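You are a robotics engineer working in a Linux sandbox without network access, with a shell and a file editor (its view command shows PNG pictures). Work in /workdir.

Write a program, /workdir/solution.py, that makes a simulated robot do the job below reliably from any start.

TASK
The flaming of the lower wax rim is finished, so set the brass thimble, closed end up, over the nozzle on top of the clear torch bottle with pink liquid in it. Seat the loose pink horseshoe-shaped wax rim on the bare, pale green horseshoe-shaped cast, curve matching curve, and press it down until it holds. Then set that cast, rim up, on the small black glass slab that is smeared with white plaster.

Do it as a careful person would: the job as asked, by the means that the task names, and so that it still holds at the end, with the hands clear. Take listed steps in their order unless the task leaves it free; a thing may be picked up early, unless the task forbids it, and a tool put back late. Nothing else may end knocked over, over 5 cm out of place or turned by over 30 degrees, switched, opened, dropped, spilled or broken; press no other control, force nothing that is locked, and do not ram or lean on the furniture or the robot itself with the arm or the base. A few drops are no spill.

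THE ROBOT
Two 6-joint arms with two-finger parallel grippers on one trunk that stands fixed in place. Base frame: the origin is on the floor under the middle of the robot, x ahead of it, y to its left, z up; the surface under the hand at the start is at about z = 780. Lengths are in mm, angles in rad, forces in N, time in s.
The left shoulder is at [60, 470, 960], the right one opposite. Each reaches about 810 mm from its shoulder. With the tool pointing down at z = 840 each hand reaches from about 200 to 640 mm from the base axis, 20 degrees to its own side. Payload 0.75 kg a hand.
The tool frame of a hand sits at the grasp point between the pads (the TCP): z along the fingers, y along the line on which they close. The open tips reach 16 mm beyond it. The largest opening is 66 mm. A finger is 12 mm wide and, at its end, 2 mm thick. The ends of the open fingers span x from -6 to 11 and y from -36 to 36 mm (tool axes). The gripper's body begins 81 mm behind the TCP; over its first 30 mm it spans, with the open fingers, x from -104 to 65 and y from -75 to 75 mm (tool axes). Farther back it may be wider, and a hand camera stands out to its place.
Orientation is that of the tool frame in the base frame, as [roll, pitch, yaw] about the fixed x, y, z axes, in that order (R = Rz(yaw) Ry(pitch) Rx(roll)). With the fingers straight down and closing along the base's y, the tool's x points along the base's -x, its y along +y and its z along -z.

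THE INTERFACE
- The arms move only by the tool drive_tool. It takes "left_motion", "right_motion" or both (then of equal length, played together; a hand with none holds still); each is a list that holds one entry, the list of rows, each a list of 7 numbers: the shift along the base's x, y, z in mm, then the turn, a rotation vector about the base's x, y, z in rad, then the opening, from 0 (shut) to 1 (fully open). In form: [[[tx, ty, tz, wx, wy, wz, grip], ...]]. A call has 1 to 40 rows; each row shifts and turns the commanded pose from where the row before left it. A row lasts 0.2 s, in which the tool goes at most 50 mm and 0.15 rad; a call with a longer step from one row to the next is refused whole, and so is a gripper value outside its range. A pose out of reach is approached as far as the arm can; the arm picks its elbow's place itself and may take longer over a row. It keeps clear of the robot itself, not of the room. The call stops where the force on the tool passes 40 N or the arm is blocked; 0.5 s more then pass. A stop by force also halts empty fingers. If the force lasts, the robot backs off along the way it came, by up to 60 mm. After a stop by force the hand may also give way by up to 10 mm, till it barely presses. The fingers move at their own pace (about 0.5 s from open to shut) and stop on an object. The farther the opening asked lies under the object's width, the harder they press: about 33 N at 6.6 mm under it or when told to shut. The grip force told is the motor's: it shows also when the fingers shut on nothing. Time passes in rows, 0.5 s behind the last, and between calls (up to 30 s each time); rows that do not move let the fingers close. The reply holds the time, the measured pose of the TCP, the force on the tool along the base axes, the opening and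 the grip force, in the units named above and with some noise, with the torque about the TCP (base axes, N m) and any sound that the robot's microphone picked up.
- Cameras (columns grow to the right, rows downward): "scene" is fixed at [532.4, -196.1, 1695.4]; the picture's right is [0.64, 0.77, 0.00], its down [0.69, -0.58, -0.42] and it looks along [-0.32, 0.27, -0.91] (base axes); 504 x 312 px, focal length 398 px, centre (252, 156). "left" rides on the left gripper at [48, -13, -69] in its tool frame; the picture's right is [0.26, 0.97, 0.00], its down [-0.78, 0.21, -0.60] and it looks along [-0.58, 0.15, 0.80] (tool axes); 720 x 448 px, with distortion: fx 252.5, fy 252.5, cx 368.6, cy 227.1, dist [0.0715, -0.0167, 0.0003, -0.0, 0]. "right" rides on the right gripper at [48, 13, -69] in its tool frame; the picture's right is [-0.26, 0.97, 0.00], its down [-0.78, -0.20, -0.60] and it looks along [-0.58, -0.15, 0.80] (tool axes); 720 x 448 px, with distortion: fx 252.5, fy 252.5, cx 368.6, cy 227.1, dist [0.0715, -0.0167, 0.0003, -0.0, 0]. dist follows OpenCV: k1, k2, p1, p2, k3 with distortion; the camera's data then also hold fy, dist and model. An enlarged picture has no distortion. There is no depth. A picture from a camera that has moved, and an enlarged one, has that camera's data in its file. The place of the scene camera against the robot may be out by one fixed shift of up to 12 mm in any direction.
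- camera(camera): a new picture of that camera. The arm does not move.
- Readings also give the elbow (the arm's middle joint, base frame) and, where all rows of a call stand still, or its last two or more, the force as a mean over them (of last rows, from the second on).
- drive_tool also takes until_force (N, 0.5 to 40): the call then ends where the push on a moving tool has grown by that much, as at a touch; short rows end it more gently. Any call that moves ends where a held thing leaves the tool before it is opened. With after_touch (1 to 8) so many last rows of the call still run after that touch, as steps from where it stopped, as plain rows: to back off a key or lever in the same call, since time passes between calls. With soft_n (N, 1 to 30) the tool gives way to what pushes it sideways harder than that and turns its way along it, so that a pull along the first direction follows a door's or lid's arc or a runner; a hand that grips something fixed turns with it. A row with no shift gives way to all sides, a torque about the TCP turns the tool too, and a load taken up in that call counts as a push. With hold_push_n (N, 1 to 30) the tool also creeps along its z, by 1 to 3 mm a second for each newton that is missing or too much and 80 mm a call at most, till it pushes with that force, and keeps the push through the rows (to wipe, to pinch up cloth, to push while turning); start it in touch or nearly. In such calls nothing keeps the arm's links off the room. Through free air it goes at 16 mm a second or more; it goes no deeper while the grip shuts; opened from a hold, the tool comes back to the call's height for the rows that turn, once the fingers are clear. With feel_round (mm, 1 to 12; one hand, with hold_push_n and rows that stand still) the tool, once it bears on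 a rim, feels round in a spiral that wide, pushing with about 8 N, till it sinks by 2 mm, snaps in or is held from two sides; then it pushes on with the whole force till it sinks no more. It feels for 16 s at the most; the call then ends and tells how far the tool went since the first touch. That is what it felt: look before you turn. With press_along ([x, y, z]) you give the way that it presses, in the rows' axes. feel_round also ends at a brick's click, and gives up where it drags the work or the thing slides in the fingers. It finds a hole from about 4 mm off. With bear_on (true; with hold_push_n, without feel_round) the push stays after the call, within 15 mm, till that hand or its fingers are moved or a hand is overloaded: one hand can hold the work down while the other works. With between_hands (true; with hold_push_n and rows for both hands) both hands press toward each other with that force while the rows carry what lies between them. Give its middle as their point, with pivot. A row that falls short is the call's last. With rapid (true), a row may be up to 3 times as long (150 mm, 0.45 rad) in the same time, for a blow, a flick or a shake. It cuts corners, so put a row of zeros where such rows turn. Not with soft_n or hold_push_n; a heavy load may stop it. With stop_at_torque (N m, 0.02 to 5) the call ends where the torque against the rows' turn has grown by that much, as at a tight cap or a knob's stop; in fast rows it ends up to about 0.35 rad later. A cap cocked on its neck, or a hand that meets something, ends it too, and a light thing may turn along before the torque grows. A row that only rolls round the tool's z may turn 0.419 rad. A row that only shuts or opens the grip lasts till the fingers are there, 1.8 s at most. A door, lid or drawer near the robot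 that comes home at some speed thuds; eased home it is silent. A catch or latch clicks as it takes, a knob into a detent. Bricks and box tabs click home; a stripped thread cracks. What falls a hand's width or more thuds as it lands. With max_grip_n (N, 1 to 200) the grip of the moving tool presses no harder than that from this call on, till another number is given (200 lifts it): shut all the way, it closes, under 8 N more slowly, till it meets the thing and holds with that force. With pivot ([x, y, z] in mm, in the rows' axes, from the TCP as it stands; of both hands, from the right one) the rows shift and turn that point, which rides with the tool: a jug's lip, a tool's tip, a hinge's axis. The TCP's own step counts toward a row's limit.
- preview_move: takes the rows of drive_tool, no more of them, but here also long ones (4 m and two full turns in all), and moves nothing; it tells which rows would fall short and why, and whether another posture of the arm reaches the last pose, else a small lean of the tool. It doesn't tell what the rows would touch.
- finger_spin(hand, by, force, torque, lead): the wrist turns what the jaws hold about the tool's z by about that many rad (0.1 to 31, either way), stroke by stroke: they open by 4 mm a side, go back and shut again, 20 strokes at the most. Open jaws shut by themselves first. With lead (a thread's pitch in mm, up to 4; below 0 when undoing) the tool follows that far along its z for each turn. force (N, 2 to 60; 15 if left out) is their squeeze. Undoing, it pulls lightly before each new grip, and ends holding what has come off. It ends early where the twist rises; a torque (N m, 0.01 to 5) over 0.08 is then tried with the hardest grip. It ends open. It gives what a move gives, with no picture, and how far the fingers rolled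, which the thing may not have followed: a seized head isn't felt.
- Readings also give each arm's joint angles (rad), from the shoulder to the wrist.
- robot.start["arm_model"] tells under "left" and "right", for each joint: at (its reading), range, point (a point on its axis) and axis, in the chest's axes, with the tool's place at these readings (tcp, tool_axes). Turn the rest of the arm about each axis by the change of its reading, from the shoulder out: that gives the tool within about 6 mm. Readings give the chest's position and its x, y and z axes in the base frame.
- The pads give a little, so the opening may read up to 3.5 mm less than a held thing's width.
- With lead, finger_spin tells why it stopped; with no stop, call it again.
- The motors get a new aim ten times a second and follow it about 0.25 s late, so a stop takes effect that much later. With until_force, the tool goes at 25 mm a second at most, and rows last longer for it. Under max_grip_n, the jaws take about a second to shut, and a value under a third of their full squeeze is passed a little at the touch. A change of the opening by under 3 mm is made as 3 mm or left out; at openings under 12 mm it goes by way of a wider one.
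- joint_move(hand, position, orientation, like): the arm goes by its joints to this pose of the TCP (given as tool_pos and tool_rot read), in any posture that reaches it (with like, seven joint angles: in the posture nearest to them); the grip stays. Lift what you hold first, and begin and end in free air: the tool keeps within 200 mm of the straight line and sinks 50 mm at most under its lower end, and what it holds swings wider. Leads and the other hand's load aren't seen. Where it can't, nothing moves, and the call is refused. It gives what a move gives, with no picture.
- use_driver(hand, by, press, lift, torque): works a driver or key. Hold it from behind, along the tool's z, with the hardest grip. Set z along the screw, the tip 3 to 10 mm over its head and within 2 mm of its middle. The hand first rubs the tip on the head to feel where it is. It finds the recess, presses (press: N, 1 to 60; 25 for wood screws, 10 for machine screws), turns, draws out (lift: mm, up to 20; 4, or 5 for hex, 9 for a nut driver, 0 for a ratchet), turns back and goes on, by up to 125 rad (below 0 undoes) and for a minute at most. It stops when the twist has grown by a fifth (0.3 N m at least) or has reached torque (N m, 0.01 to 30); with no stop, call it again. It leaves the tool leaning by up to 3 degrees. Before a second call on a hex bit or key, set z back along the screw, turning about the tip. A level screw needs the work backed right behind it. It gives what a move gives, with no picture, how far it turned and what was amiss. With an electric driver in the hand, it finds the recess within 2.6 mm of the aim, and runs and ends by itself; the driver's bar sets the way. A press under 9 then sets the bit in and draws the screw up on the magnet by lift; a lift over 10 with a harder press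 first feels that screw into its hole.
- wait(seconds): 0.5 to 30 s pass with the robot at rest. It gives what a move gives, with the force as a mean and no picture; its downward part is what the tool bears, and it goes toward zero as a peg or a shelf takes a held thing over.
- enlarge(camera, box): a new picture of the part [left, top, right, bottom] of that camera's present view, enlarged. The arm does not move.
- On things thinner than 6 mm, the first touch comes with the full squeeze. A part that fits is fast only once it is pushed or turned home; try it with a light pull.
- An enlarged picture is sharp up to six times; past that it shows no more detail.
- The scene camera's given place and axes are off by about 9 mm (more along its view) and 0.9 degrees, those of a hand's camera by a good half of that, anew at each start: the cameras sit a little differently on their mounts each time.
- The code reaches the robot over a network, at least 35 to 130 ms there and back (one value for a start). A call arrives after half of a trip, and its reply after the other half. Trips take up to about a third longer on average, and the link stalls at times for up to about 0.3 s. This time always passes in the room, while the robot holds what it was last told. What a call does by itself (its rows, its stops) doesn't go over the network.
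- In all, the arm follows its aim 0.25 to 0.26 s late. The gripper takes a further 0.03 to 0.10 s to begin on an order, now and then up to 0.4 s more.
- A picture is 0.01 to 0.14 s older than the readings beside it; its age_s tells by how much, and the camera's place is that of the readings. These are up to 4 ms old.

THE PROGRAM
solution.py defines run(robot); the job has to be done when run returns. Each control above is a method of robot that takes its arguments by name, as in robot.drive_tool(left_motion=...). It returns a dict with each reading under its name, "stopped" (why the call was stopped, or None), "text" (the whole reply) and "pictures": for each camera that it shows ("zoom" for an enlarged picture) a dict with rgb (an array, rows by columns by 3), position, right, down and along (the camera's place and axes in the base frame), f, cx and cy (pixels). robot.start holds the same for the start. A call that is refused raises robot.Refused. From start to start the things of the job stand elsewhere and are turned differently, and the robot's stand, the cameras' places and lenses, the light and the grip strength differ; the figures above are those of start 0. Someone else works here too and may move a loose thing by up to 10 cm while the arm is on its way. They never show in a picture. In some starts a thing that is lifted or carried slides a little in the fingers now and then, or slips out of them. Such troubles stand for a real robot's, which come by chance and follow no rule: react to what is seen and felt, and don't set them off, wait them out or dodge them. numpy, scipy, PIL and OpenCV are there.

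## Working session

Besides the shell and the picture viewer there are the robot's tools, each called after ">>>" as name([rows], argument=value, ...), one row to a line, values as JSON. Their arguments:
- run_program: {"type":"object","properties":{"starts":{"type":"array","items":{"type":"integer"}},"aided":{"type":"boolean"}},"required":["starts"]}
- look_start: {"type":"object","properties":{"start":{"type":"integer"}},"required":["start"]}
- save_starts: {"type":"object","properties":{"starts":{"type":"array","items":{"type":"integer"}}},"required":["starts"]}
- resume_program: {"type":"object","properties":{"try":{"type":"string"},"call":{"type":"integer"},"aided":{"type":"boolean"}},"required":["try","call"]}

Start 0 reads:
clock: 0.0
left_tool_pos: [270.6, 106.0, 1091.9]
left_tool_rot: [3.131, -0.005, -3.141]
left_wrist_force: [0.2, 0.1, 0.6]
left_torque: [-0.01, 0.04, -0.04]
left_grip_width: 66.0
left_finger_force: 0.0
left_joint angles: [1.045, 0.236, 0.0, 1.155, 0.0, 1.763, 1.045]
left_elbow: [123.9, 359.1, 1238.1]
right_tool_pos: [270.2, -105.9, 1061.0]
right_tool_rot: [-3.133, -0.005, -3.14]
right_wrist_force: [0.3, -0.2, -0.6]
right_torque: [0.06, 0.02, 0.05]
right_grip_width: 66.0
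right_finger_force: 0.0
right_joint angles: [1.047, 0.218, 0.0, 1.283, 0.002, 1.651, 1.044]
right_elbow: [121.9, -363.1, 1240.1]
chest position: [0.1, -0.0, 959.7]
chest axes: [[1.0, -0.0002, 0.0], [0.0002, 1.0, 0.0], [0.0, 0.0, 1.0]]
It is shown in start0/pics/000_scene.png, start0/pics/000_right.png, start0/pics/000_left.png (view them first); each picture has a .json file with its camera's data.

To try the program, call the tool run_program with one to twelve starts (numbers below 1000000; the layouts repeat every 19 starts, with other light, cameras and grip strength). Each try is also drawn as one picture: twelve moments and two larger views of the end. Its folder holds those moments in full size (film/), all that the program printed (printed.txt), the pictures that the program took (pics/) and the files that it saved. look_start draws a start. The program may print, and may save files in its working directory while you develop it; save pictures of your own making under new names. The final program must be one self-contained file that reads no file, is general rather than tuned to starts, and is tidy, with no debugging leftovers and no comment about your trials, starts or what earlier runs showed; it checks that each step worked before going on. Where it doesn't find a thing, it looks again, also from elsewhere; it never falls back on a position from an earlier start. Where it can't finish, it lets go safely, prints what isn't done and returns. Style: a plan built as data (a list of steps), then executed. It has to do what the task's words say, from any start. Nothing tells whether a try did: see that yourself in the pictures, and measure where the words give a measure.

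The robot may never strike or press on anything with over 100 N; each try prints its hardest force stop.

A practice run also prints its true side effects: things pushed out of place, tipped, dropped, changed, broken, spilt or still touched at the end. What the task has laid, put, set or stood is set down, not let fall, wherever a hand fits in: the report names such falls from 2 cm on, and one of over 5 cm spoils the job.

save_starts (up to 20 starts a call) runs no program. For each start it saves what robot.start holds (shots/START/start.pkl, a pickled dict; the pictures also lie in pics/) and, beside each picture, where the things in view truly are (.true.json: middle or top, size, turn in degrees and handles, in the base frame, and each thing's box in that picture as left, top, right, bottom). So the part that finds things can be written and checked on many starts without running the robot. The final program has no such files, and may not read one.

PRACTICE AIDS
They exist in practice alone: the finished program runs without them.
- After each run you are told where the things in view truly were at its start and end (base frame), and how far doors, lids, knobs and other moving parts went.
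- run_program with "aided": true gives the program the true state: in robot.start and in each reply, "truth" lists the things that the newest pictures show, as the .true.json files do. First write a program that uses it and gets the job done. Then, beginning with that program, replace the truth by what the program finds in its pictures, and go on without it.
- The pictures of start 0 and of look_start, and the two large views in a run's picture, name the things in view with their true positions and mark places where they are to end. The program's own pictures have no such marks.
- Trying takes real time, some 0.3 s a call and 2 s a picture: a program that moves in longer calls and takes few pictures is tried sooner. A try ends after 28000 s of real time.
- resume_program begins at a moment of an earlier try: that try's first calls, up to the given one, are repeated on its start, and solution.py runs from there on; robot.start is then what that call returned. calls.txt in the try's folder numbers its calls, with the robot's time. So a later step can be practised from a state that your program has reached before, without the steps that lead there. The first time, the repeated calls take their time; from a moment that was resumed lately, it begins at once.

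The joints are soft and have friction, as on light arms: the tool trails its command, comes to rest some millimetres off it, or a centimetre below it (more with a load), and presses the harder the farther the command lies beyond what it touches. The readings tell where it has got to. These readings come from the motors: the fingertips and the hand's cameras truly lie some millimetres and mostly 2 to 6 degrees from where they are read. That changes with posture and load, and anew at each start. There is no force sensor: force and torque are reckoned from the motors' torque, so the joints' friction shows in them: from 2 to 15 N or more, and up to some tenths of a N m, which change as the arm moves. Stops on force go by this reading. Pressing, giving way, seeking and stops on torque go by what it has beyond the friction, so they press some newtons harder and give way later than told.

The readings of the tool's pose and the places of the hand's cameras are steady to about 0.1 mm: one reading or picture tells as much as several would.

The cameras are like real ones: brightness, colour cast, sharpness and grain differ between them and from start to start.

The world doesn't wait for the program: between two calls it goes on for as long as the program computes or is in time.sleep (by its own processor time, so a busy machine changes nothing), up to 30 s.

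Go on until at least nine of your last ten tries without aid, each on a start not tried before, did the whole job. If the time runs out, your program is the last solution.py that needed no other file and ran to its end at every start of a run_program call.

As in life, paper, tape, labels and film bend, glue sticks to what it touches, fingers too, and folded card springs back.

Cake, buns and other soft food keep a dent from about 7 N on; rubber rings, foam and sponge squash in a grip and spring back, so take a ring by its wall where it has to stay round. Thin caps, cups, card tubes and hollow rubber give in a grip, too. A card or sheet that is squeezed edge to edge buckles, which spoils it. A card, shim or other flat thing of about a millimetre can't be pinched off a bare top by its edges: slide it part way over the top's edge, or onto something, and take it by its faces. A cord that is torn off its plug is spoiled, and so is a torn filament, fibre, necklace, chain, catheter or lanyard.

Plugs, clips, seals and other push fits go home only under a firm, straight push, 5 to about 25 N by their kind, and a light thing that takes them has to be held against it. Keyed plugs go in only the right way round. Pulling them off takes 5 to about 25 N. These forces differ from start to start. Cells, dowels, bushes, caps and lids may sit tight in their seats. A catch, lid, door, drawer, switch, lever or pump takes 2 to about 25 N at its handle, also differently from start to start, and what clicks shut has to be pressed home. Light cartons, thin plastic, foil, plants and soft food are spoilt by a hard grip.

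```bash
cd /workdir; ls -laR . | head -50; cat start0/pics/*.json; nproc; free -g; python3 -c "import sys; print(sys.version)"; pip list 2>/dev/null
```

```text
.:
total 16
drwxr-xr-x  4 agent agent 4096 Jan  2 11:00 .
drwxr-xr-x 22 root  root  4096 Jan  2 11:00 ..
drwxr-xr-x  2 agent agent 4096 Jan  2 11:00 pics
drwxr-xr-x  3 agent agent 4096 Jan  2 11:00 start0

./pics:
total 8
drwxr-xr-x 2 agent agent 4096 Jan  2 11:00 .
drwxr-xr-x 4 agent agent 4096 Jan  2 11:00 ..

./start0:
total 12
drwxr-xr-x 3 agent agent 4096 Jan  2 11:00 .
drwxr-xr-x 4 agent agent 4096 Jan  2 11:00 ..
drwxr-xr-x 2 agent agent 4096 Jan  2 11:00 pics

./start0/pics:
total 1148
drwxr-xr-x 2 agent agent   4096 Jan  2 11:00 .
drwxr-xr-x 3 agent agent   4096 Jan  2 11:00 ..
-rw-r--r-- 1 agent agent    270 Jan  1  1970 000_left.json
-rw-r--r-- 1 agent agent 485918 Jan  1  1970 000_left.png
-rw-r--r-- 1 agent agent    274 Jan  1  1970 000_right.json
-rw-r--r-- 1 agent agent 418498 Jan  1  1970 000_right.png
-rw-r--r-- 1 agent agent    196 Jan  1  1970 000_scene.json
-rw-r--r-- 1 agent agent 242344 Jan  1  1970 000_scene.png
{"position": [224.3, 93.2, 1160.8], "right": [-0.2557, 0.9667, 0.0119], "down": [0.779, 0.1988, 0.5946], "along": [0.5724, 0.1612, -0.8039], "f": 252.5, "cx": 368.6, "cy": 227.1, "fy": 252.5, "dist": [0.0715, -0.0167, 0.0003, -0.0, 0], "model": "radial", "age_s": 0.023}{"position": [223.0, -94.0, 1129.1], "right": [0.2536, 0.9672, -0.0102], "down": [0.7795, -0.1982, 0.5942], "along": [0.5727, -0.1587, -0.8042], "f": 252.5, "cx": 368.6, "cy": 227.1, "fy": 252.5, "dist": [0.0715, -0.0167, 0.0003, -0.0, 0], "model": "radial", "age_s": 0.028}{"position": [532.4, -196.1, 1695.4], "right": [0.6437, 0.7652, 0.0], "down": [0.6944, -0.5842, -0.4201], "along": [-0.3215, 0.2704, -0.9075], "f":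 398.2, "cx": 252.0, "cy": 156.0, "age_s": 0.105}2
               total        used        free      shared  buff/cache   available
Mem:               3           0           3           0           0           3
Swap:              0           0           0
3.13.15 (main, Aug  5 2026, 12:25:43) [GCC 15.3.0]
```

View /workdir/start0/pics/000_scene.png

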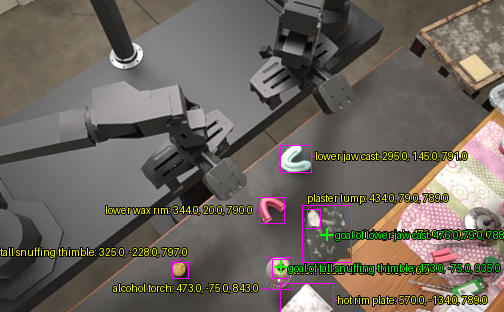

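View /workdir/start0/pics/000_right.png

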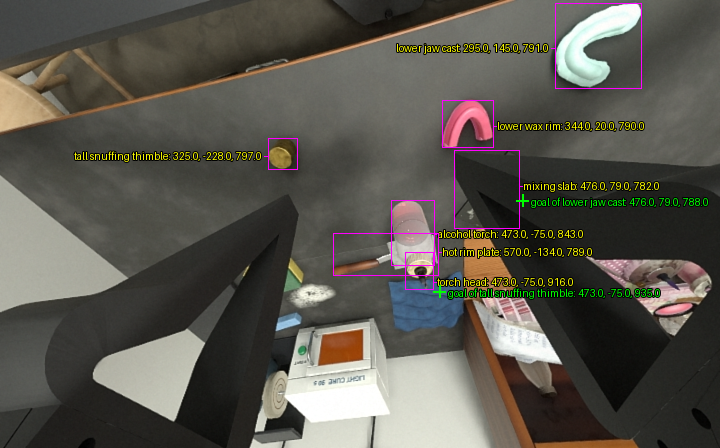

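View /workdir/start0/pics/000_left.png

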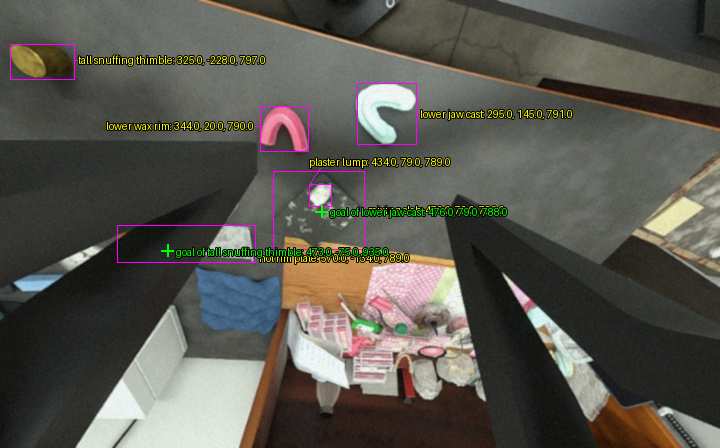

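>>> save_starts(starts=[0,1,2,3,4,5,6,7,8,9,10,11,12,13,14,15,16,17,18])

```text
shots/0: start.pkl, pics/000_scene.true.json, pics/000_right.true.json, pics/000_left.true.json
shots/1: start.pkl, pics/000_scene.true.json, pics/000_right.true.json, pics/000_left.true.json
shots/2: start.pkl, pics/000_scene.true.json, pics/000_right.true.json, pics/000_left.true.json
shots/3: start.pkl, pics/000_scene.true.json, pics/000_right.true.json, pics/000_left.true.json
shots/4: start.pkl, pics/000_scene.true.json, pics/000_right.true.json, pics/000_left.true.json
shots/5: start.pkl, pics/000_scene.true.json, pics/000_right.true.json, pics/000_left.true.json
shots/6: start.pkl, pics/000_scene.true.json, pics/000_right.true.json, pics/000_left.true.json
shots/7: start.pkl, pics/000_scene.true.json, pics/000_right.true.json, pics/000_left.true.json
shots/8: start.pkl, pics/000_scene.true.json, pics/000_right.true.json, pics/000_left.true.json
shots/9: start.pkl, pics/000_scene.true.json, pics/000_right.true.json, pics/000_left.true.json
shots/10: start.pkl, pics/000_scene.true.json, pics/000_right.true.json, pics/000_left.true.json
shots/11: start.pkl, pics/000_scene.true.json, pics/000_right.true.json, pics/000_left.true.json
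shots/12: start.pkl, pics/000_scene.true.json, pics/000_right.true.json, pics/000_left.true.json
shots/13: start.pkl, pics/000_scene.true.json, pics/000_right.true.json, pics/000_left.true.json
shots/14: start.pkl, pics/000_scene.true.json, pics/000_right.true.json, pics/000_left.true.json
shots/15: start.pkl, pics/000_scene.true.json, pics/000_right.true.json, pics/000_left.true.json
shots/16: start.pkl, pics/000_scene.true.json, pics/000_right.true.json, pics/000_left.true.json
shots/17: start.pkl, pics/000_scene.true.json, pics/000_right.true.json, pics/000_left.true.json
shots/18: start.pkl, pics/000_scene.true.json, pics/000_right.true.json, pics/000_left.true.json
```

```bash
cd /workdir; python3 -c "
import numpy, scipy, cv2, PIL
print(numpy.__version__, scipy.__version__, cv2.__version__, PIL.__version__)
try:
    import matplotlib; print('mpl', matplotlib.__version__)
except Exception as e: print(e)
try:
    import sklearn; print('sk', sklearn.__version__)
except Exception as e: print(e)
"; ls -R shots | head -30
```

```text
2.3.5 1.16.1 4.12.0 12.3.0
No module named 'matplotlib'
No module named 'sklearn'
shots:
0
1
10
11
12
13
14
15
16
17
18
2
3
4
5
6
7
8
9

shots/0:
pics
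start.pkl

shots/0/pics:
000_left.json
000_left.png
000_left.true.json
000_right.json
```

```bash
cd /workdir; cat shots/0/pics/000_scene.true.json; echo; cat shots/0/pics/000_right.true.json; echo; python3 -c "
import pickle
d=pickle.load(open('shots/0/start.pkl','rb'))
for k,v in d.items():
    if k=='pictures':
        for c,p in v.items():
            print(c,{a:(b if a!='rgb' else b.shape) for a,b in p.items()})
    else: print(k,':',v)
"
```

```text
{"time_s": 0.0, "things": [{"name": "tall snuffing thimble", "centre": [325.0, -228.0, 797.0], "size": [30.0, 29.0, 34.0], "yaw": -35.0, "tilt": 0, "foot_top_z": [780.0, 814.0], "box": [172, 262, 188, 278]}, {"name": "torch head", "centre": [473.0, -75.0, 916.0], "size": [34.0, 33.0, 44.0], "yaw": 21.0, "tilt": 0, "foot_top_z": [894.0, 939.0], "box": [272, 259, 289, 278]}, {"name": "lower jaw cast", "centre": [295.0, 145.0, 791.0], "size": [72.0, 70.0, 21.0], "yaw": -15.0, "tilt": 0, "foot_top_z": [780.0, 801.0], "box": [280, 145, 311, 172]}, {"name": "mixing slab", "centre": [476.0, 79.0, 782.0], "size": [125.0, 95.0, 5.0], "yaw": 144.0, "tilt": 0, "foot_top_z": [780.0, 785.0], "box": [302, 205, 351, 262]}, {"name": "lower wax rim", "centre": [344.0, 20.0, 790.0], "size": [65.0, 51.0, 21.0], "yaw": -90.0, "tilt": 0, "foot_top_z": [780.0, 801.0], "box": [259, 197, 284, 223]}, {"name": "alcohol torch", "centre": [473.0, -75.0, 843.0], "size": [54.0, 53.0, 126.0], "yaw": 21.0, "tilt": 0, "foot_top_z": [780.0, 906.0], "box": [265, 257, 293, 289]}, {"name": "plaster lump", "centre": [434.0, 79.0, 789.0], "size": [48.0, 28.0, 9.0], "yaw": 147.0, "tilt": 0, "foot_top_z": [785.0, 794.0], "box": [307, 209, 320, 228]}, {"name": "hot rim plate", "centre": [570.0, -134.0, 789.0], "size": [202.0, 75.0, 18.0], "yaw": -87.0, "tilt":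 0, "foot_top_z": [780.0, 798.0], "box": [280, 283, 333, 312]}]}
{"time_s": 0.0, "things": [{"name": "tall snuffing thimble", "centre": [325.0, -228.0, 797.0], "size": [30.0, 29.0, 34.0], "yaw": -35.0, "tilt": 0, "foot_top_z": [780.0, 814.0], "box": [268, 138, 297, 169]}, {"name": "torch head", "centre": [473.0, -75.0, 916.0], "size": [34.0, 33.0, 44.0], "yaw": 21.0, "tilt": 0, "foot_top_z": [894.0, 939.0], "box": [405, 252, 433, 289]}, {"name": "lower jaw cast", "centre": [295.0, 145.0, 791.0], "size": [72.0, 70.0, 21.0], "yaw": -15.0, "tilt": 0, "foot_top_z": [780.0, 801.0], "box": [555, 3, 641, 88]}, {"name": "mixing slab", "centre": [476.0, 79.0, 782.0], "size": [125.0, 95.0, 5.0], "yaw": 144.0, "tilt": 0, "foot_top_z": [780.0, 785.0], "box": [454, 150, 519, 228]}, {"name": "lower wax rim", "centre": [344.0, 20.0, 790.0], "size": [65.0, 51.0, 21.0], "yaw": -90.0, "tilt": 0, "foot_top_z": [780.0, 801.0], "box": [442, 100, 493, 147]}, {"name": "alcohol torch", "centre": [473.0, -75.0, 843.0], "size": [54.0, 53.0, 126.0], "yaw": 21.0, "tilt": 0, "foot_top_z": [780.0, 906.0], "box": [391, 200, 434, 265]}, {"name": "plaster lump", "centre": [434.0, 79.0, 789.0], "size": [48.0, 28.0, 9.0], "yaw": 147.0, "tilt": 0, "foot_top_z": [785.0, 794.0]}, {"name": "hot rim plate", "centre": [570.0, -134.0, 789.0], "size": [202.0, 75.0, 18.0], "yaw": -87.0, "tilt": 0, "foot_top_z": [780.0, 798.0], "box": [333, 233, 438, 275]}]}
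stopped : None
text : clock: 0.0
left_tool_pos: [270.6, 106.0, 1091.9]
left_tool_rot: [3.131, -0.005, -3.141]
left_wrist_force: [0.2, 0.1, 0.6]
left_torque: [-0.01, 0.04, -0.04]
left_grip_width: 66.0
left_finger_force: 0.0
left_joint angles: [1.045, 0.236, 0.0, 1.155, 0.0, 1.763, 1.045]
left_elbow: [123.9, 359.1, 1238.1]
right_tool_pos: [270.2, -105.9, 1061.0]
right_tool_rot: [-3.133, -0.005, -3.14]
right_wrist_force: [0.3, -0.2, -0.6]
right_torque: [0.06, 0.02, 0.05]
right_grip_width: 66.0
right_finger_force: 0.0
right_joint angles: [1.047, 0.218, 0.0, 1.283, 0.002, 1.651, 1.044]
right_elbow: [121.9, -363.1, 1240.1]
chest position: [0.1, -0.0, 959.7]
chest axes: [[1.0, -0.0002, 0.0], [0.0002, 1.0, 0.0], [0.0, 0.0, 1.0]]
clock : 0.0
left_tool_pos : [270.6, 106.0, 1091.9]
left_tool_rot : [3.131, -0.005, -3.141]
left_wrist_force : [0.2, 0.1, 0.6]
left_torque : [-0.01, 0.04, -0.04]
left_grip_width : 66.0
left_finger_force : 0.0
left_joint angles : [1.045, 0.236, 0.0, 1.155, 0.0, 1.763, 1.045]
left_elbow : [123.9, 359.1, 1238.1]
right_tool_pos : [270.2, -105.9, 1061.0]
right_tool_rot : [-3.133, -0.005, -3.14]
right_wrist_force : [0.3, -0.2, -0.6]
right_torque : [0.06, 0.02, 0.05]
right_grip_width : 66.0
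right_finger_force : 0.0
right_joint angles : [1.047, 0.218, 0.0, 1.283, 0.002, 1.651, 1.044]
right_elbow : [121.9, -363.1, 1240.1]
chest position : [0.1, -0.0, 959.7]
chest axes : [[1.0, -0.0002, 0.0], [0.0002, 1.0, 0.0], [0.0, 0.0, 1.0]]
scene {'position': array([ 532.4, -196.1, 1695.4]), 'right': array([0.6437, 0.7652, 0.    ]), 'down': array([ 0.6944, -0.5842, -0.4201]), 'along': array([-0.3215,  0.2704, -0.9075]), 'f': 398.2, 'cx': 252.0, 'cy': 156.0, 'age_s': 0.105, 'rgb': (312, 504, 3)}
right {'position': array([ 223. ,  -94. , 1129.1]), 'right': array([ 0.2536,  0.9672, -0.0102]), 'down': array([ 0.7795, -0.1982,  0.5942]), 'along': array([ 0.5727, -0.1587, -0.8042]), 'f': 252.5, 'cx': 368.6, 'cy': 227.1, 'fy': 252.5, 'dist': array([ 0.0715, -0.0167,  0.0003, -0.    ,  0.    ]), 'model': 'radial', 'age_s': 0.028, 'rgb': (448, 720, 3)}
left {'position': array([ 224.3,   93.2, 1160.8]), 'right': array([-0.2557,  0.9667,  0.0119]), 'down': array([0.779 , 0.1988, 0.5946]), 'along': array([ 0.5724,  0.1612, -0.8039]), 'f': 252.5, 'cx': 368.6, 'cy': 227.1, 'fy': 252.5, 'dist': array([ 0.0715, -0.0167,  0.0003, -0.    ,  0.    ]), 'model': 'radial', 'age_s': 0.023, 'rgb': (448, 720, 3)}
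arm_model : {'left': {'at': [1.04632, 0.23544, 0.0, 1.15523, 0.00017, 1.76331, 1.04528], 'range': [[-3.05433, 3.05433], [-1.81514, 1.22173], [0.0, 0.0], [0.03491, 3.10669], [-3.05433, 3.05433], [-1.8326, 2.19911], [-3.05433, 3.05433]], 'point': [[60.0, 470.0, -48.0], [60.0, 470.0, 0.0], [60.0, 470.0, 0.0], [124.0, 359.3, 277.8], [222.6, 189.0, 313.7], [271.9, 103.9, 331.6], [271.2, 105.0, 226.9]], 'axis': [[0.0, 0.0, -1.0], [0.8655, 0.5008, 0.0], [0.0, 0.0, 0.0], [0.8655, 0.5008, 0.0], [-0.4927, 0.8515, -0.1793], [0.8656, 0.5008, -0.0002], [0.0063, -0.0105, 0.9999]], 'slides': [False, False, False, False, False, False, False], 'tcp': [270.7, 106.0, 131.9], 'tool_axes': [[-1.0, 0.0002, 0.0055], [0.0002, 0.9999, 0.0105], [-0.0055, 0.0105, -0.9999]]}, 'right': {'at': [1.04685, 0.21886, 0.0, 1.28229, 0.00087, 1.65161, 1.04353], 'range': [[-3.05433, 3.05433], [-1.81514, 1.22173], [0.0, 0.0], [0.03491, 3.10669], [-3.05433, 3.05433], [-1.8326, 2.19911], [-3.05433, 3.05433]], 'point': [[60.0, -470.0, -48.1], [60.0, -470.0, 0.0], [60.0, -470.0, 0.0], [121.7, -363.3, 279.9], [221.5, -190.5, 293.8], [271.4, -104.1, 300.8], [270.7, -105.1, 196.0]], 'axis': [[0.0, 0.0, 1.0], [-0.8658, 0.5003, 0.0], [0.0, 0.0, 0.0], [-0.8658, 0.5003, 0.0], [0.4991, 0.8638, 0.0695], [-0.8659, 0.5003, 0.0009], [-0.0064, -0.0093, -0.9999]], 'slides': [False, False, False, False, False, False, False], 'tcp': [270.2, -106.0, 101.0], 'tool_axes': [[-1.0, -0.0025, 0.0056], [-0.0026, 1.0, -0.0093], [-0.0056, -0.0093, -0.9999]]}}
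```

```bash
cd /workdir; mkdir -p dev; cat > dev/sheet.py <<'E'
import cv2, numpy as np
ims=[cv2.imread(f'shots/{i}/pics/000_scene.png') for i in range(19)]
for i,m in enumerate(ims): cv2.putText(m,str(i),(5,25),0,0.8,(0,255,255),2)
ims.append(ims[0]*0)
for k in range(2):
    sub=ims[k*12:(k+1)*12]
    while len(sub)%3: sub.append(ims[0]*0)
    cv2.imwrite(f'dev/sheet{k}.png',np.vstack([np.hstack(sub[r:r+3]) for r in range(0,len(sub),3)]))
E
python3 dev/sheet.py
```

```text
(no output)
```

View /workdir/dev/sheet0.png

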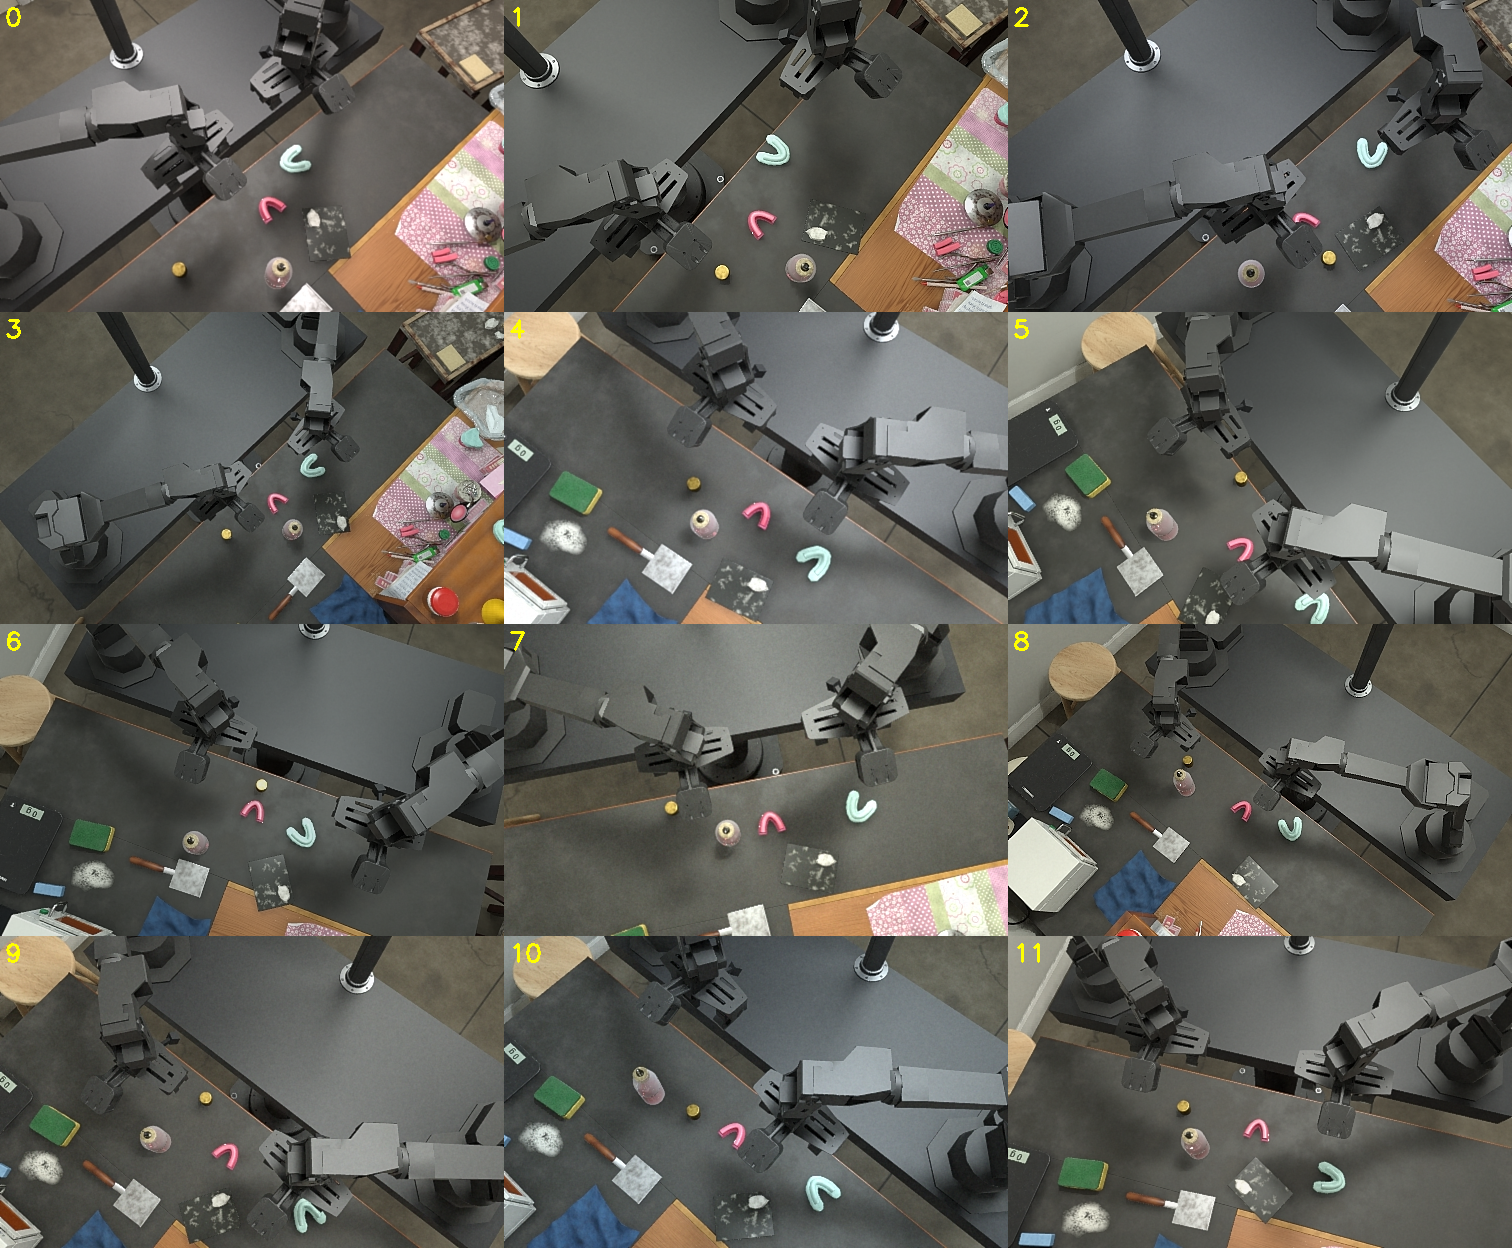

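View /workdir/dev/sheet1.png

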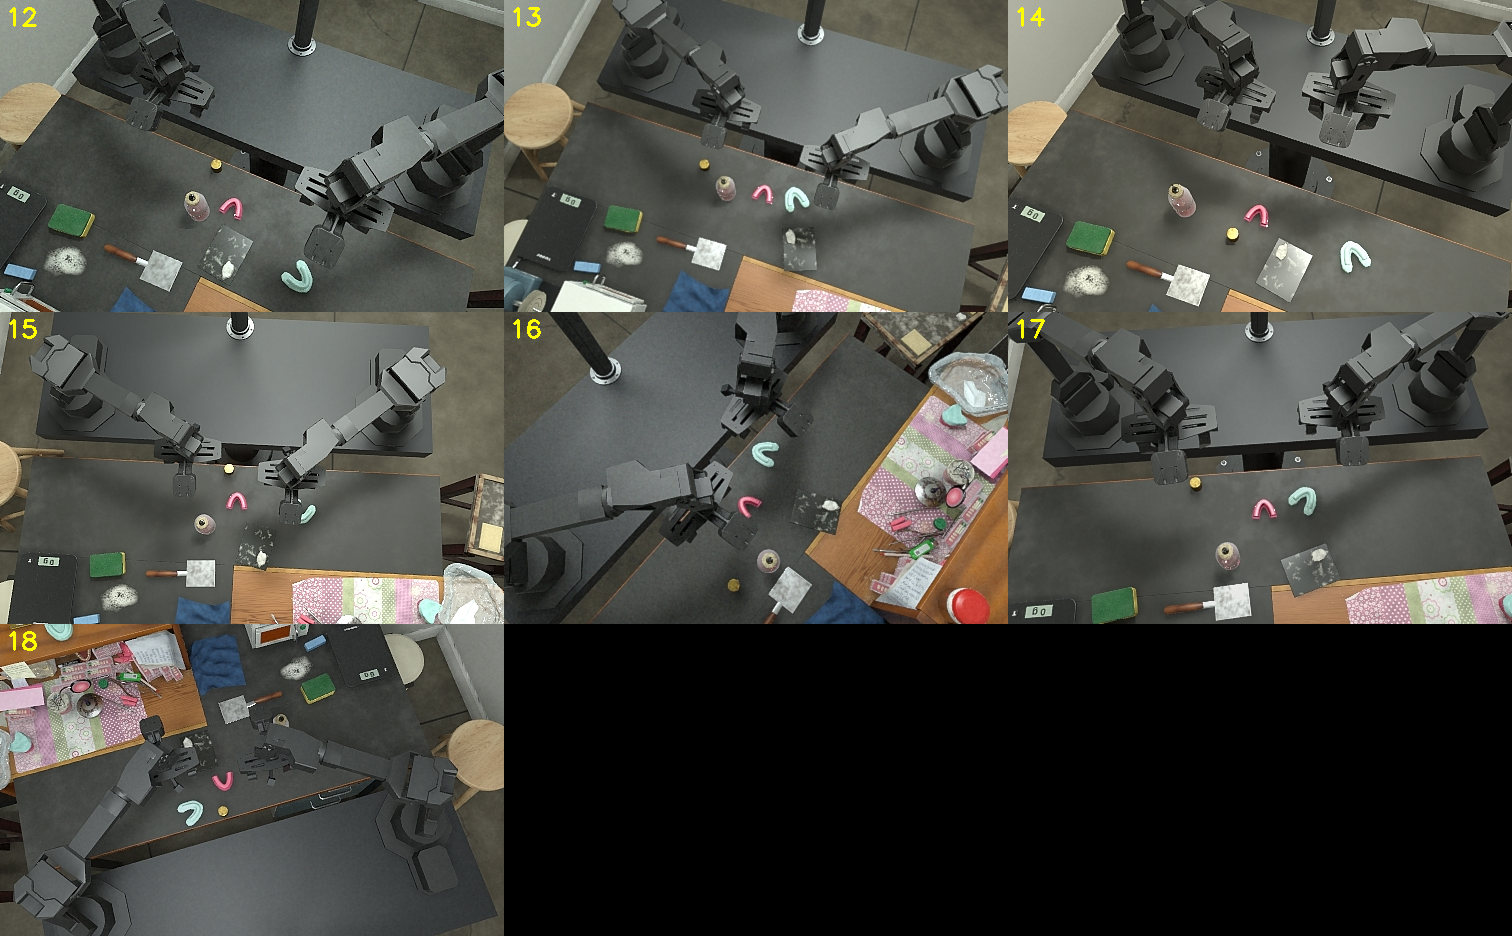

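```bash
cd /workdir; cat > dev/truth.py <<'E'
import json,pickle
def truth(i):
    T={}
    for c in ['scene','left','right']:
        for t in json.load(open(f'/workdir/shots/{i}/pics/000_{c}.true.json'))['things']:
            T.setdefault(t['name'],t)
    return T
if __name__=='__main__':
    for i in range(19):
        T=truth(i)
        d=pickle.load(open(f'/workdir/shots/{i}/start.pkl','rb'))
        print(i,'L',d['left_tool_pos'],'R',d['right_tool_pos'],'cam',d['pictures']['scene']['position'],d['pictures']['scene']['f'], d['chest position'])
        for n in sorted(T):
            t=T[n]
            print('   ',n,[int(x) for x in t['centre']],[int(x) for x in t['size']],int(t['yaw']),t['tilt'] or '',t['foot_top_z'])
E
python3 dev/truth.py
```

```text
0 L [270.6, 106.0, 1091.9] R [270.2, -105.9, 1061.0] cam [ 532.4 -196.1 1695.4] 398.2 [0.1, -0.0, 959.7]
    alcohol torch [473, -75, 843] [54, 53, 126] 21  [780.0, 906.0]
    hot rim plate [570, -134, 789] [202, 75, 18] -87  [780.0, 798.0]
    lower jaw cast [295, 145, 791] [72, 70, 21] -15  [780.0, 801.0]
    lower wax rim [344, 20, 790] [65, 51, 21] -90  [780.0, 801.0]
    mixing slab [476, 79, 782] [125, 95, 5] 144  [780.0, 785.0]
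    plaster lump [434, 79, 789] [48, 28, 9] 147  [785.0, 794.0]
    tall snuffing thimble [325, -228, 797] [30, 29, 34] -35  [780.0, 814.0]
    torch head [473, -75, 916] [34, 33, 44] 21  [894.0, 939.0]
1 L [327.4, 260.9, 1106.3] R [283.0, -63.7, 1060.8] cam [ 465.5  -43.3 1737. ] 428.6 [0.1, 0.1, 960.1]
    alcohol torch [523, 46, 843] [54, 53, 126] 26  [780.0, 906.0]
    hot rim plate [620, -84, 789] [202, 75, 18] -87  [780.0, 798.0]
    lower jaw cast [321, 214, 791] [72, 70, 21] 102  [780.0, 801.0]
    lower wax rim [394, 70, 790] [65, 51, 21] -90  [780.0, 801.0]
    mixing slab [527, 168, 782] [125, 95, 5] -154  [780.0, 785.0]
    plaster lump [507, 130, 789] [48, 28, 9] -151  [785.0, 794.0]
    tall snuffing thimble [406, -63, 797] [30, 29, 34] 179  [780.0, 814.0]
    torch head [523, 46, 916] [34, 33, 44] 26  [894.0, 939.0]
2 L [358.3, 217.1, 1061.8] R [282.3, -65.0, 1060.9] cam [ 378.7 -126.3 1744.5] 425.2 [-0.0, -0.1, 960.1]
    alcohol torch [351, -140, 843] [54, 53, 126] 95  [780.0, 906.0]
    hot rim plate [570, -134, 789] [202, 75, 18] -87  [780.0, 798.0]
    lower jaw cast [334, 252, 791] [72, 70, 21] 36  [780.0, 801.0]
    lower wax rim [344, 20, 790] [65, 51, 21] -90  [780.0, 801.0]
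    mixing slab [468, 109, 782] [125, 95, 5] 80  [780.0, 785.0]
    plaster lump [449, 147, 789] [48, 28, 9] 83  [785.0, 794.0]
    tall snuffing thimble [437, 7, 797] [30, 29, 34] 104  [780.0, 814.0]
    torch head [351, -140, 916] [34, 33, 44] 95  [894.0, 939.0]
    wax spatula [684, 280, 790] [136, 6, 6] -130 19 [778.0, 802.0]
    wax stick [679, 243, 785] [43, 12, 9] -117  [781.0, 790.0]
3 L [313.4, 165.3, 1060.6] R [269.9, -106.7, 1093.9] cam [ 423.3 -162.  2077.9] 428.6 [-0.1, 0.1, 960.0]
    alcohol torch [441, -11, 843] [54, 53, 126] 86  [780.0, 906.0]
    hot rim plate [570, -134, 789] [202, 75, 18] -87  [780.0, 798.0]
    lower jaw cast [347, 173, 791] [72, 70, 21] -15  [780.0, 801.0]
    lower wax rim [344, 20, 790] [65, 51, 21] -90  [780.0, 801.0]
    mixing slab [490, 117, 782] [125, 95, 5] -38  [780.0, 785.0]
    plaster lump [532, 115, 789] [48, 28, 9] -35  [785.0, 794.0]
    tall snuffing thimble [314, -157, 797] [30, 29, 34] -54  [780.0, 814.0]
    torch head [441, -11, 916] [34, 33, 44] 86  [894.0, 939.0]
4 L [263.4, 122.5, 1085.8] R [275.1, -92.0, 1084.2] cam [ 472.6  100.6 1720.4] 415.4 [-0.0, -0.0, 959.9]
    alcohol torch [442, -58, 843] [54, 53, 126] 113  [780.0, 906.0]
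    hot rim plate [570, -134, 789] [202, 75, 18] -87  [780.0, 798.0]
    lower jaw cast [359, 186, 791] [72, 70, 21] -112  [780.0, 801.0]
    lower wax rim [344, 20, 790] [65, 51, 21] -90  [780.0, 801.0]
    mixing slab [509, 83, 782] [125, 95, 5] 101  [780.0, 785.0]
    plaster lump [478, 112, 789] [48, 28, 9] 104  [785.0, 794.0]
    tall snuffing thimble [381, -140, 797] [30, 29, 34] 137  [780.0, 814.0]
    torch head [442, -58, 916] [34, 33, 44] 113  [894.0, 939.0]
5 L [305.8, 177.7, 1061.2] R [281.1, -73.1, 1059.5] cam [ 415.4  248.4 1743.5] 406.4 [-0.0, -0.1, 960.1]
    alcohol torch [466, -72, 843] [54, 53, 126] -44  [780.0, 906.0]
    hot rim plate [570, -84, 789] [202, 75, 18] -87  [780.0, 798.0]
    lower jaw cast [287, 270, 791] [72, 70, 21] -82  [780.0, 801.0]
    lower wax rim [344, 70, 790] [65, 51, 21] -90  [780.0, 801.0]
    mixing slab [474, 124, 782] [125, 95, 5] 29  [780.0, 785.0]
    plaster lump [491, 163, 789] [48, 28, 9] 32  [785.0, 794.0]Traceback (most recent call last):
  File "/workdir/dev/truth.py", line 15, in <module>
    print('   ',n,[int(x) for x in t['centre']],[int(x) for x in t['size']],int(t['yaw']),t['tilt'] or '',t['foot_top_z'])
                                                                 ~^^^^^^^^
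KeyError: 'size'
```

```bash
cd /workdir; cat > dev/truth.py <<'E'
import json,pickle
def truth(i):
    T={}
    for c in ['scene','left','right']:
        for t in json.load(open(f'/workdir/shots/{i}/pics/000_{c}.true.json'))['things']:
            T.setdefault(t['name'],t)
    return T
if __name__=='__main__':
    others={}
    for i in range(19):
        T=truth(i)
        d=pickle.load(open(f'/workdir/shots/{i}/start.pkl','rb'))
        s=f'{i:2d} '
        for n in ['tall snuffing thimble','alcohol torch','lower wax rim','lower jaw cast','mixing slab','plaster lump']:
            t=T.get(n)
            s+= f"| {n.split()[-1]} {int(t['centre'][0])},{int(t['centre'][1])},{int(t['centre'][2])} y{int(t['yaw'])} " if t else '| none'
        print(s)
        for n in T: others.setdefault(n,(i,T[n]))
    for n,v in others.items(): print(v)
E
python3 dev/truth.py
```

```text
 0 | thimble 325,-228,797 y-35 | torch 473,-75,843 y21 | rim 344,20,790 y-90 | cast 295,145,791 y-15 | slab 476,79,782 y144 | lump 434,79,789 y147 
 1 | thimble 406,-63,797 y179 | torch 523,46,843 y26 | rim 394,70,790 y-90 | cast 321,214,791 y102 | slab 527,168,782 y-154 | lump 507,130,789 y-151 
 2 | thimble 437,7,797 y104 | torch 351,-140,843 y95 | rim 344,20,790 y-90 | cast 334,252,791 y36 | slab 468,109,782 y80 | lump 449,147,789 y83 
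 3 | thimble 314,-157,797 y-54 | torch 441,-11,843 y86 | rim 344,20,790 y-90 | cast 347,173,791 y-15 | slab 490,117,782 y-38 | lump 532,115,789 y-35 
 4 | thimble 381,-140,797 y137 | torch 442,-58,843 y113 | rim 344,20,790 y-90 | cast 359,186,791 y-112 | slab 509,83,782 y101 | lump 478,112,789 y104 
 5 | thimble 251,-69,797 y-23 | torch 466,-72,843 y-44 | rim 344,70,790 y-90 | cast 287,270,791 y-82 | slab 474,124,782 y29 | lump 491,163,789 y32 
 6 | thimble 279,17,797 y-81 | torch 480,-85,843 y-172 | rim 344,20,790 y-90 | cast 362,164,791 y142 | slab 505,125,782 y33 | lump 520,164,789 y36 
 7 | thimble 319,-154,797 y-77 | torch 406,-32,843 y-10 | rim 394,70,790 y-90 | cast 404,286,791 y50 | slab 518,140,782 y68 | lump 507,181,789 y71 
 8 | thimble 340,-263,797 y153 | torch 406,-211,843 y79 | rim 344,-30,790 y-90 | cast 302,124,791 y140 | slab 496,133,782 y-96 | lump 518,96,789 y-93 
 9 | thimble 275,-106,797 y-94 | torch 426,-127,843 y-96 | rim 344,20,790 y-90 | cast 336,253,791 y-27 | slab 482,77,782 y146 | lump 440,75,789 y149 
10 | thimble 372,-84,797 y132 | torch 401,-193,843 y62 | rim 344,20,790 y-90 | cast 318,251,791 y-13 | slab 469,158,782 y137 | lump 427,163,789 y140 
11 | thimble 340,-172,797 y47 | torch 427,-108,843 y-47 | rim 344,20,790 y-90 | cast 421,217,791 y177 | slab 484,62,782 y-120 | lump 489,20,789 y-117 
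12 | thimble 260,-71,797 y81 | torch 392,-57,843 y95 | rim 344,20,790 y-90 | cast 443,250,791 y152 | slab 463,56,782 y-5 | lump 499,78,789 y-2 
13 | thimble 322,-180,797 y17 | torch 377,-87,843 y-92 | rim 344,20,790 y-90 | cast 330,115,791 y-54 | slab 469,171,782 y-160 | lump 446,136,789 y-157 
14 | thimble 470,-19,797 y86 | torch 444,-166,843 y-126 | rim 394,20,790 y-90 | cast 409,276,791 y-53 | slab 500,129,782 y172 | lump 463,109,789 y175 
15 | thimble 251,-9,797 y176 | torch 425,-67,843 y145 | rim 344,20,790 y-90 | cast 372,218,791 y69 | slab 478,86,782 y-13 | lump 517,103,789 y-10 
16 | thimble 451,-207,797 y-119 | torch 480,-110,843 y72 | rim 344,-30,790 y-90 | cast 285,114,791 y-67 | slab 498,76,782 y24 | lump 519,113,789 y27 
17 | thimble 267,-206,797 y-113 | torch 467,-126,843 y-41 | rim 344,-30,790 y-90 | cast 326,81,791 y-128 | slab 508,73,782 y105 | lump 475,99,789 y108 
18 | thimble 254,46,797 y32 | torch 447,-186,843 y89 | rim 344,20,790 y-90 | cast 284,136,791 y18 | slab 461,71,782 y1 | lump 495,96,789 y4 
(0, {'name': 'tall snuffing thimble', 'centre': [325.0, -228.0, 797.0], 'size': [30.0, 29.0, 34.0], 'yaw': -35.0, 'tilt': 0, 'foot_top_z': [780.0, 814.0], 'box': [172, 262, 188, 278]})
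(0, {'name': 'torch head', 'centre': [473.0, -75.0, 916.0], 'size': [34.0, 33.0, 44.0], 'yaw': 21.0, 'tilt': 0, 'foot_top_z': [894.0, 939.0], 'box': [272, 259, 289, 278]})
(0, {'name': 'lower jaw cast', 'centre': [295.0, 145.0, 791.0], 'size': [72.0, 70.0, 21.0], 'yaw': -15.0, 'tilt': 0, 'foot_top_z': [780.0, 801.0], 'box': [280, 145, 311, 172]})
(0, {'name': 'mixing slab', 'centre': [476.0, 79.0, 782.0], 'size': [125.0, 95.0, 5.0], 'yaw': 144.0, 'tilt': 0, 'foot_top_z': [780.0, 785.0], 'box': [302, 205, 351, 262]})
(0, {'name': 'lower wax rim', 'centre': [344.0, 20.0, 790.0], 'size': [65.0, 51.0, 21.0], 'yaw': -90.0, 'tilt': 0, 'foot_top_z': [780.0, 801.0], 'box': [259, 197, 284, 223]})
(0, {'name': 'alcohol torch', 'centre': [473.0, -75.0, 843.0], 'size': [54.0, 53.0, 126.0], 'yaw': 21.0, 'tilt': 0, 'foot_top_z': [780.0, 906.0], 'box': [265, 257, 293, 289]})
(0, {'name': 'plaster lump', 'centre': [434.0, 79.0, 789.0], 'size': [48.0, 28.0, 9.0], 'yaw': 147.0, 'tilt': 0, 'foot_top_z': [785.0, 794.0], 'box': [307, 209, 320, 228]})
(0, {'name': 'hot rim plate', 'centre': [570.0, -134.0, 789.0], 'size': [202.0, 75.0, 18.0], 'yaw': -87.0, 'tilt': 0, 'foot_top_z': [780.0, 798.0], 'box': [280, 283, 333, 312]})
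(2, {'name': 'wax stick', 'centre': [679.0, 243.0, 785.0], 'size': [43.0, 12.0, 9.0], 'yaw': -117.0, 'tilt': 0, 'foot_top_z': [781.0, 790.0], 'box': [463, 264, 484, 274]})
(2, {'name': 'wax spatula', 'centre': [684.0, 280.0, 790.0], 'size': [136.0, 6.0, 6.0], 'yaw': -130.0, 'tilt': 19, 'foot_top_z': [778.0, 802.0], 'box': [455, 258, 504, 262]})
(5, {'name': 'sponge', 'centre': [555.0, -300.0, 796.0], 'corners': [[591.0, -340.0, 783.0], [578.0, -251.0, 783.0], [519.0, -260.0, 797.0], [532.0, -349.0, 809.0]], 'top_z': 812.0, 'box': [57, 142, 103, 186]})
```

>>> look_start(start=7)

```text
clock: 0.0
left_tool_pos: [297.8, 190.7, 1119.8]
left_tool_rot: [3.135, -0.007, 3.14]
left_wrist_force: [0.5, -0.2, 0.8]
left_torque: [0.06, -0.01, 0.03]
left_grip_width: 66.0
left_finger_force: 0.2
left_joint angles: [0.864, 0.054, 0.0, 1.304, 0.0, 1.794, 0.862]
left_elbow: [109.1, 411.9, 1256.0]
right_tool_pos: [284.0, -57.2, 1060.1]
right_tool_rot: [-3.129, -0.005, 3.14]
right_wrist_force: [-0.1, -0.8, -0.3]
right_torque: [0.01, -0.05, -0.01]
right_grip_width: 66.0
right_finger_force: 0.0
right_joint angles: [1.073, 0.419, 0.0, 0.983, 0.0, 1.752, 1.073]
right_elbow: [144.0, -315.0, 1209.9]
chest position: [0.2, 0.1, 960.1]
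chest axes: [[1.0, -0.0002, 0.0], [0.0002, 1.0, 0.0], [0.0, 0.0, 1.0]]
pictures: runs/002_start7/pics/000_scene.png, runs/002_start7/pics/000_right.png, runs/002_start7/pics/000_left.png
```

```bash
cd /workdir; cat > solution.py <<'E'
import numpy as np, pickle
from scipy.spatial.transform import Rotation as Rot
R0=np.diag([-1.,1,-1])
def Rz(a): return Rot.from_rotvec([0,0,a]).as_matrix()
def run(robot):
    st=[robot.start]
    T={t['name']:t for t in robot.start['truth']} if isinstance(robot.start['truth'],list) else None
    print(type(robot.start['truth']), robot.start['truth'])
    def pose(h):
        s=st[0]; return np.array(s[h+'_tool_pos']), Rot.from_euler('xyz',s[h+'_tool_rot']).as_matrix()
    def go(h,p,R=R0,g=1.0,**k):
        p0,r0=pose(h); d=np.array(p,float)-p0; w=Rot.from_matrix(R@r0.T).as_rotvec()
        n=int(max(np.linalg.norm(d)/30,np.linalg.norm(w)/0.12))+1
        rows=[[*(d/n),*(w/n),g]]*n+[[0]*6+[g]]*2
        st[0]=robot.drive_tool(**{h+'_motion':[[list(map(float,r)) for r in rows]]},**k)
        p1,r1=pose(h)
        print(h,'want',np.round(p,1),'err',np.round(p1-p,1),np.round(np.degrees(Rot.from_matrix(r1@R.T).as_rotvec()),2),st[0][h+'_wrist_force'],st[0]['stopped'],list(st[0]['pictures']),st[0]['clock'])
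    go('right',[300,-230,950])
    print(st[0]['text'])
    robot.enlarge(camera='right',box=[260,60,460,260])
    go('right',[325,-228,870])
    robot.enlarge(camera='right',box=[260,100,460,300])
    go('right',[325,-228,1000])
    go('right',[440,-75,1000])
    robot.enlarge(camera='right',box=[260,100,460,300])
    go('right',[380,-75,960])
    z=robot.enlarge(camera='right',box=[290,170,470,350])
    print({k:(v if k!='rgb' else v.shape) for k,v in z['pictures']['zoom'].items()})
    print(z['text'])
    go('right',[300,-250,1050])
    go('left',[344,20,880])
    robot.enlarge(camera='left',box=[260,40,460,240])
    go('left',[295,145,880])
    robot.enlarge(camera='left',box=[260,40,460,240])
    go('left',[295,145,840])
    robot.enlarge(camera='left',box=[230,40,490,300])
    go('left',[476,79,880])
    robot.enlarge(camera='left',box=[230,20,490,280])
    go('left',[476,79,880])
    go('left',[476,79,880],g=0.0)
    robot.enlarge(camera='scene',box=[240,130,380,290])
E
```

```text
(no output)
```

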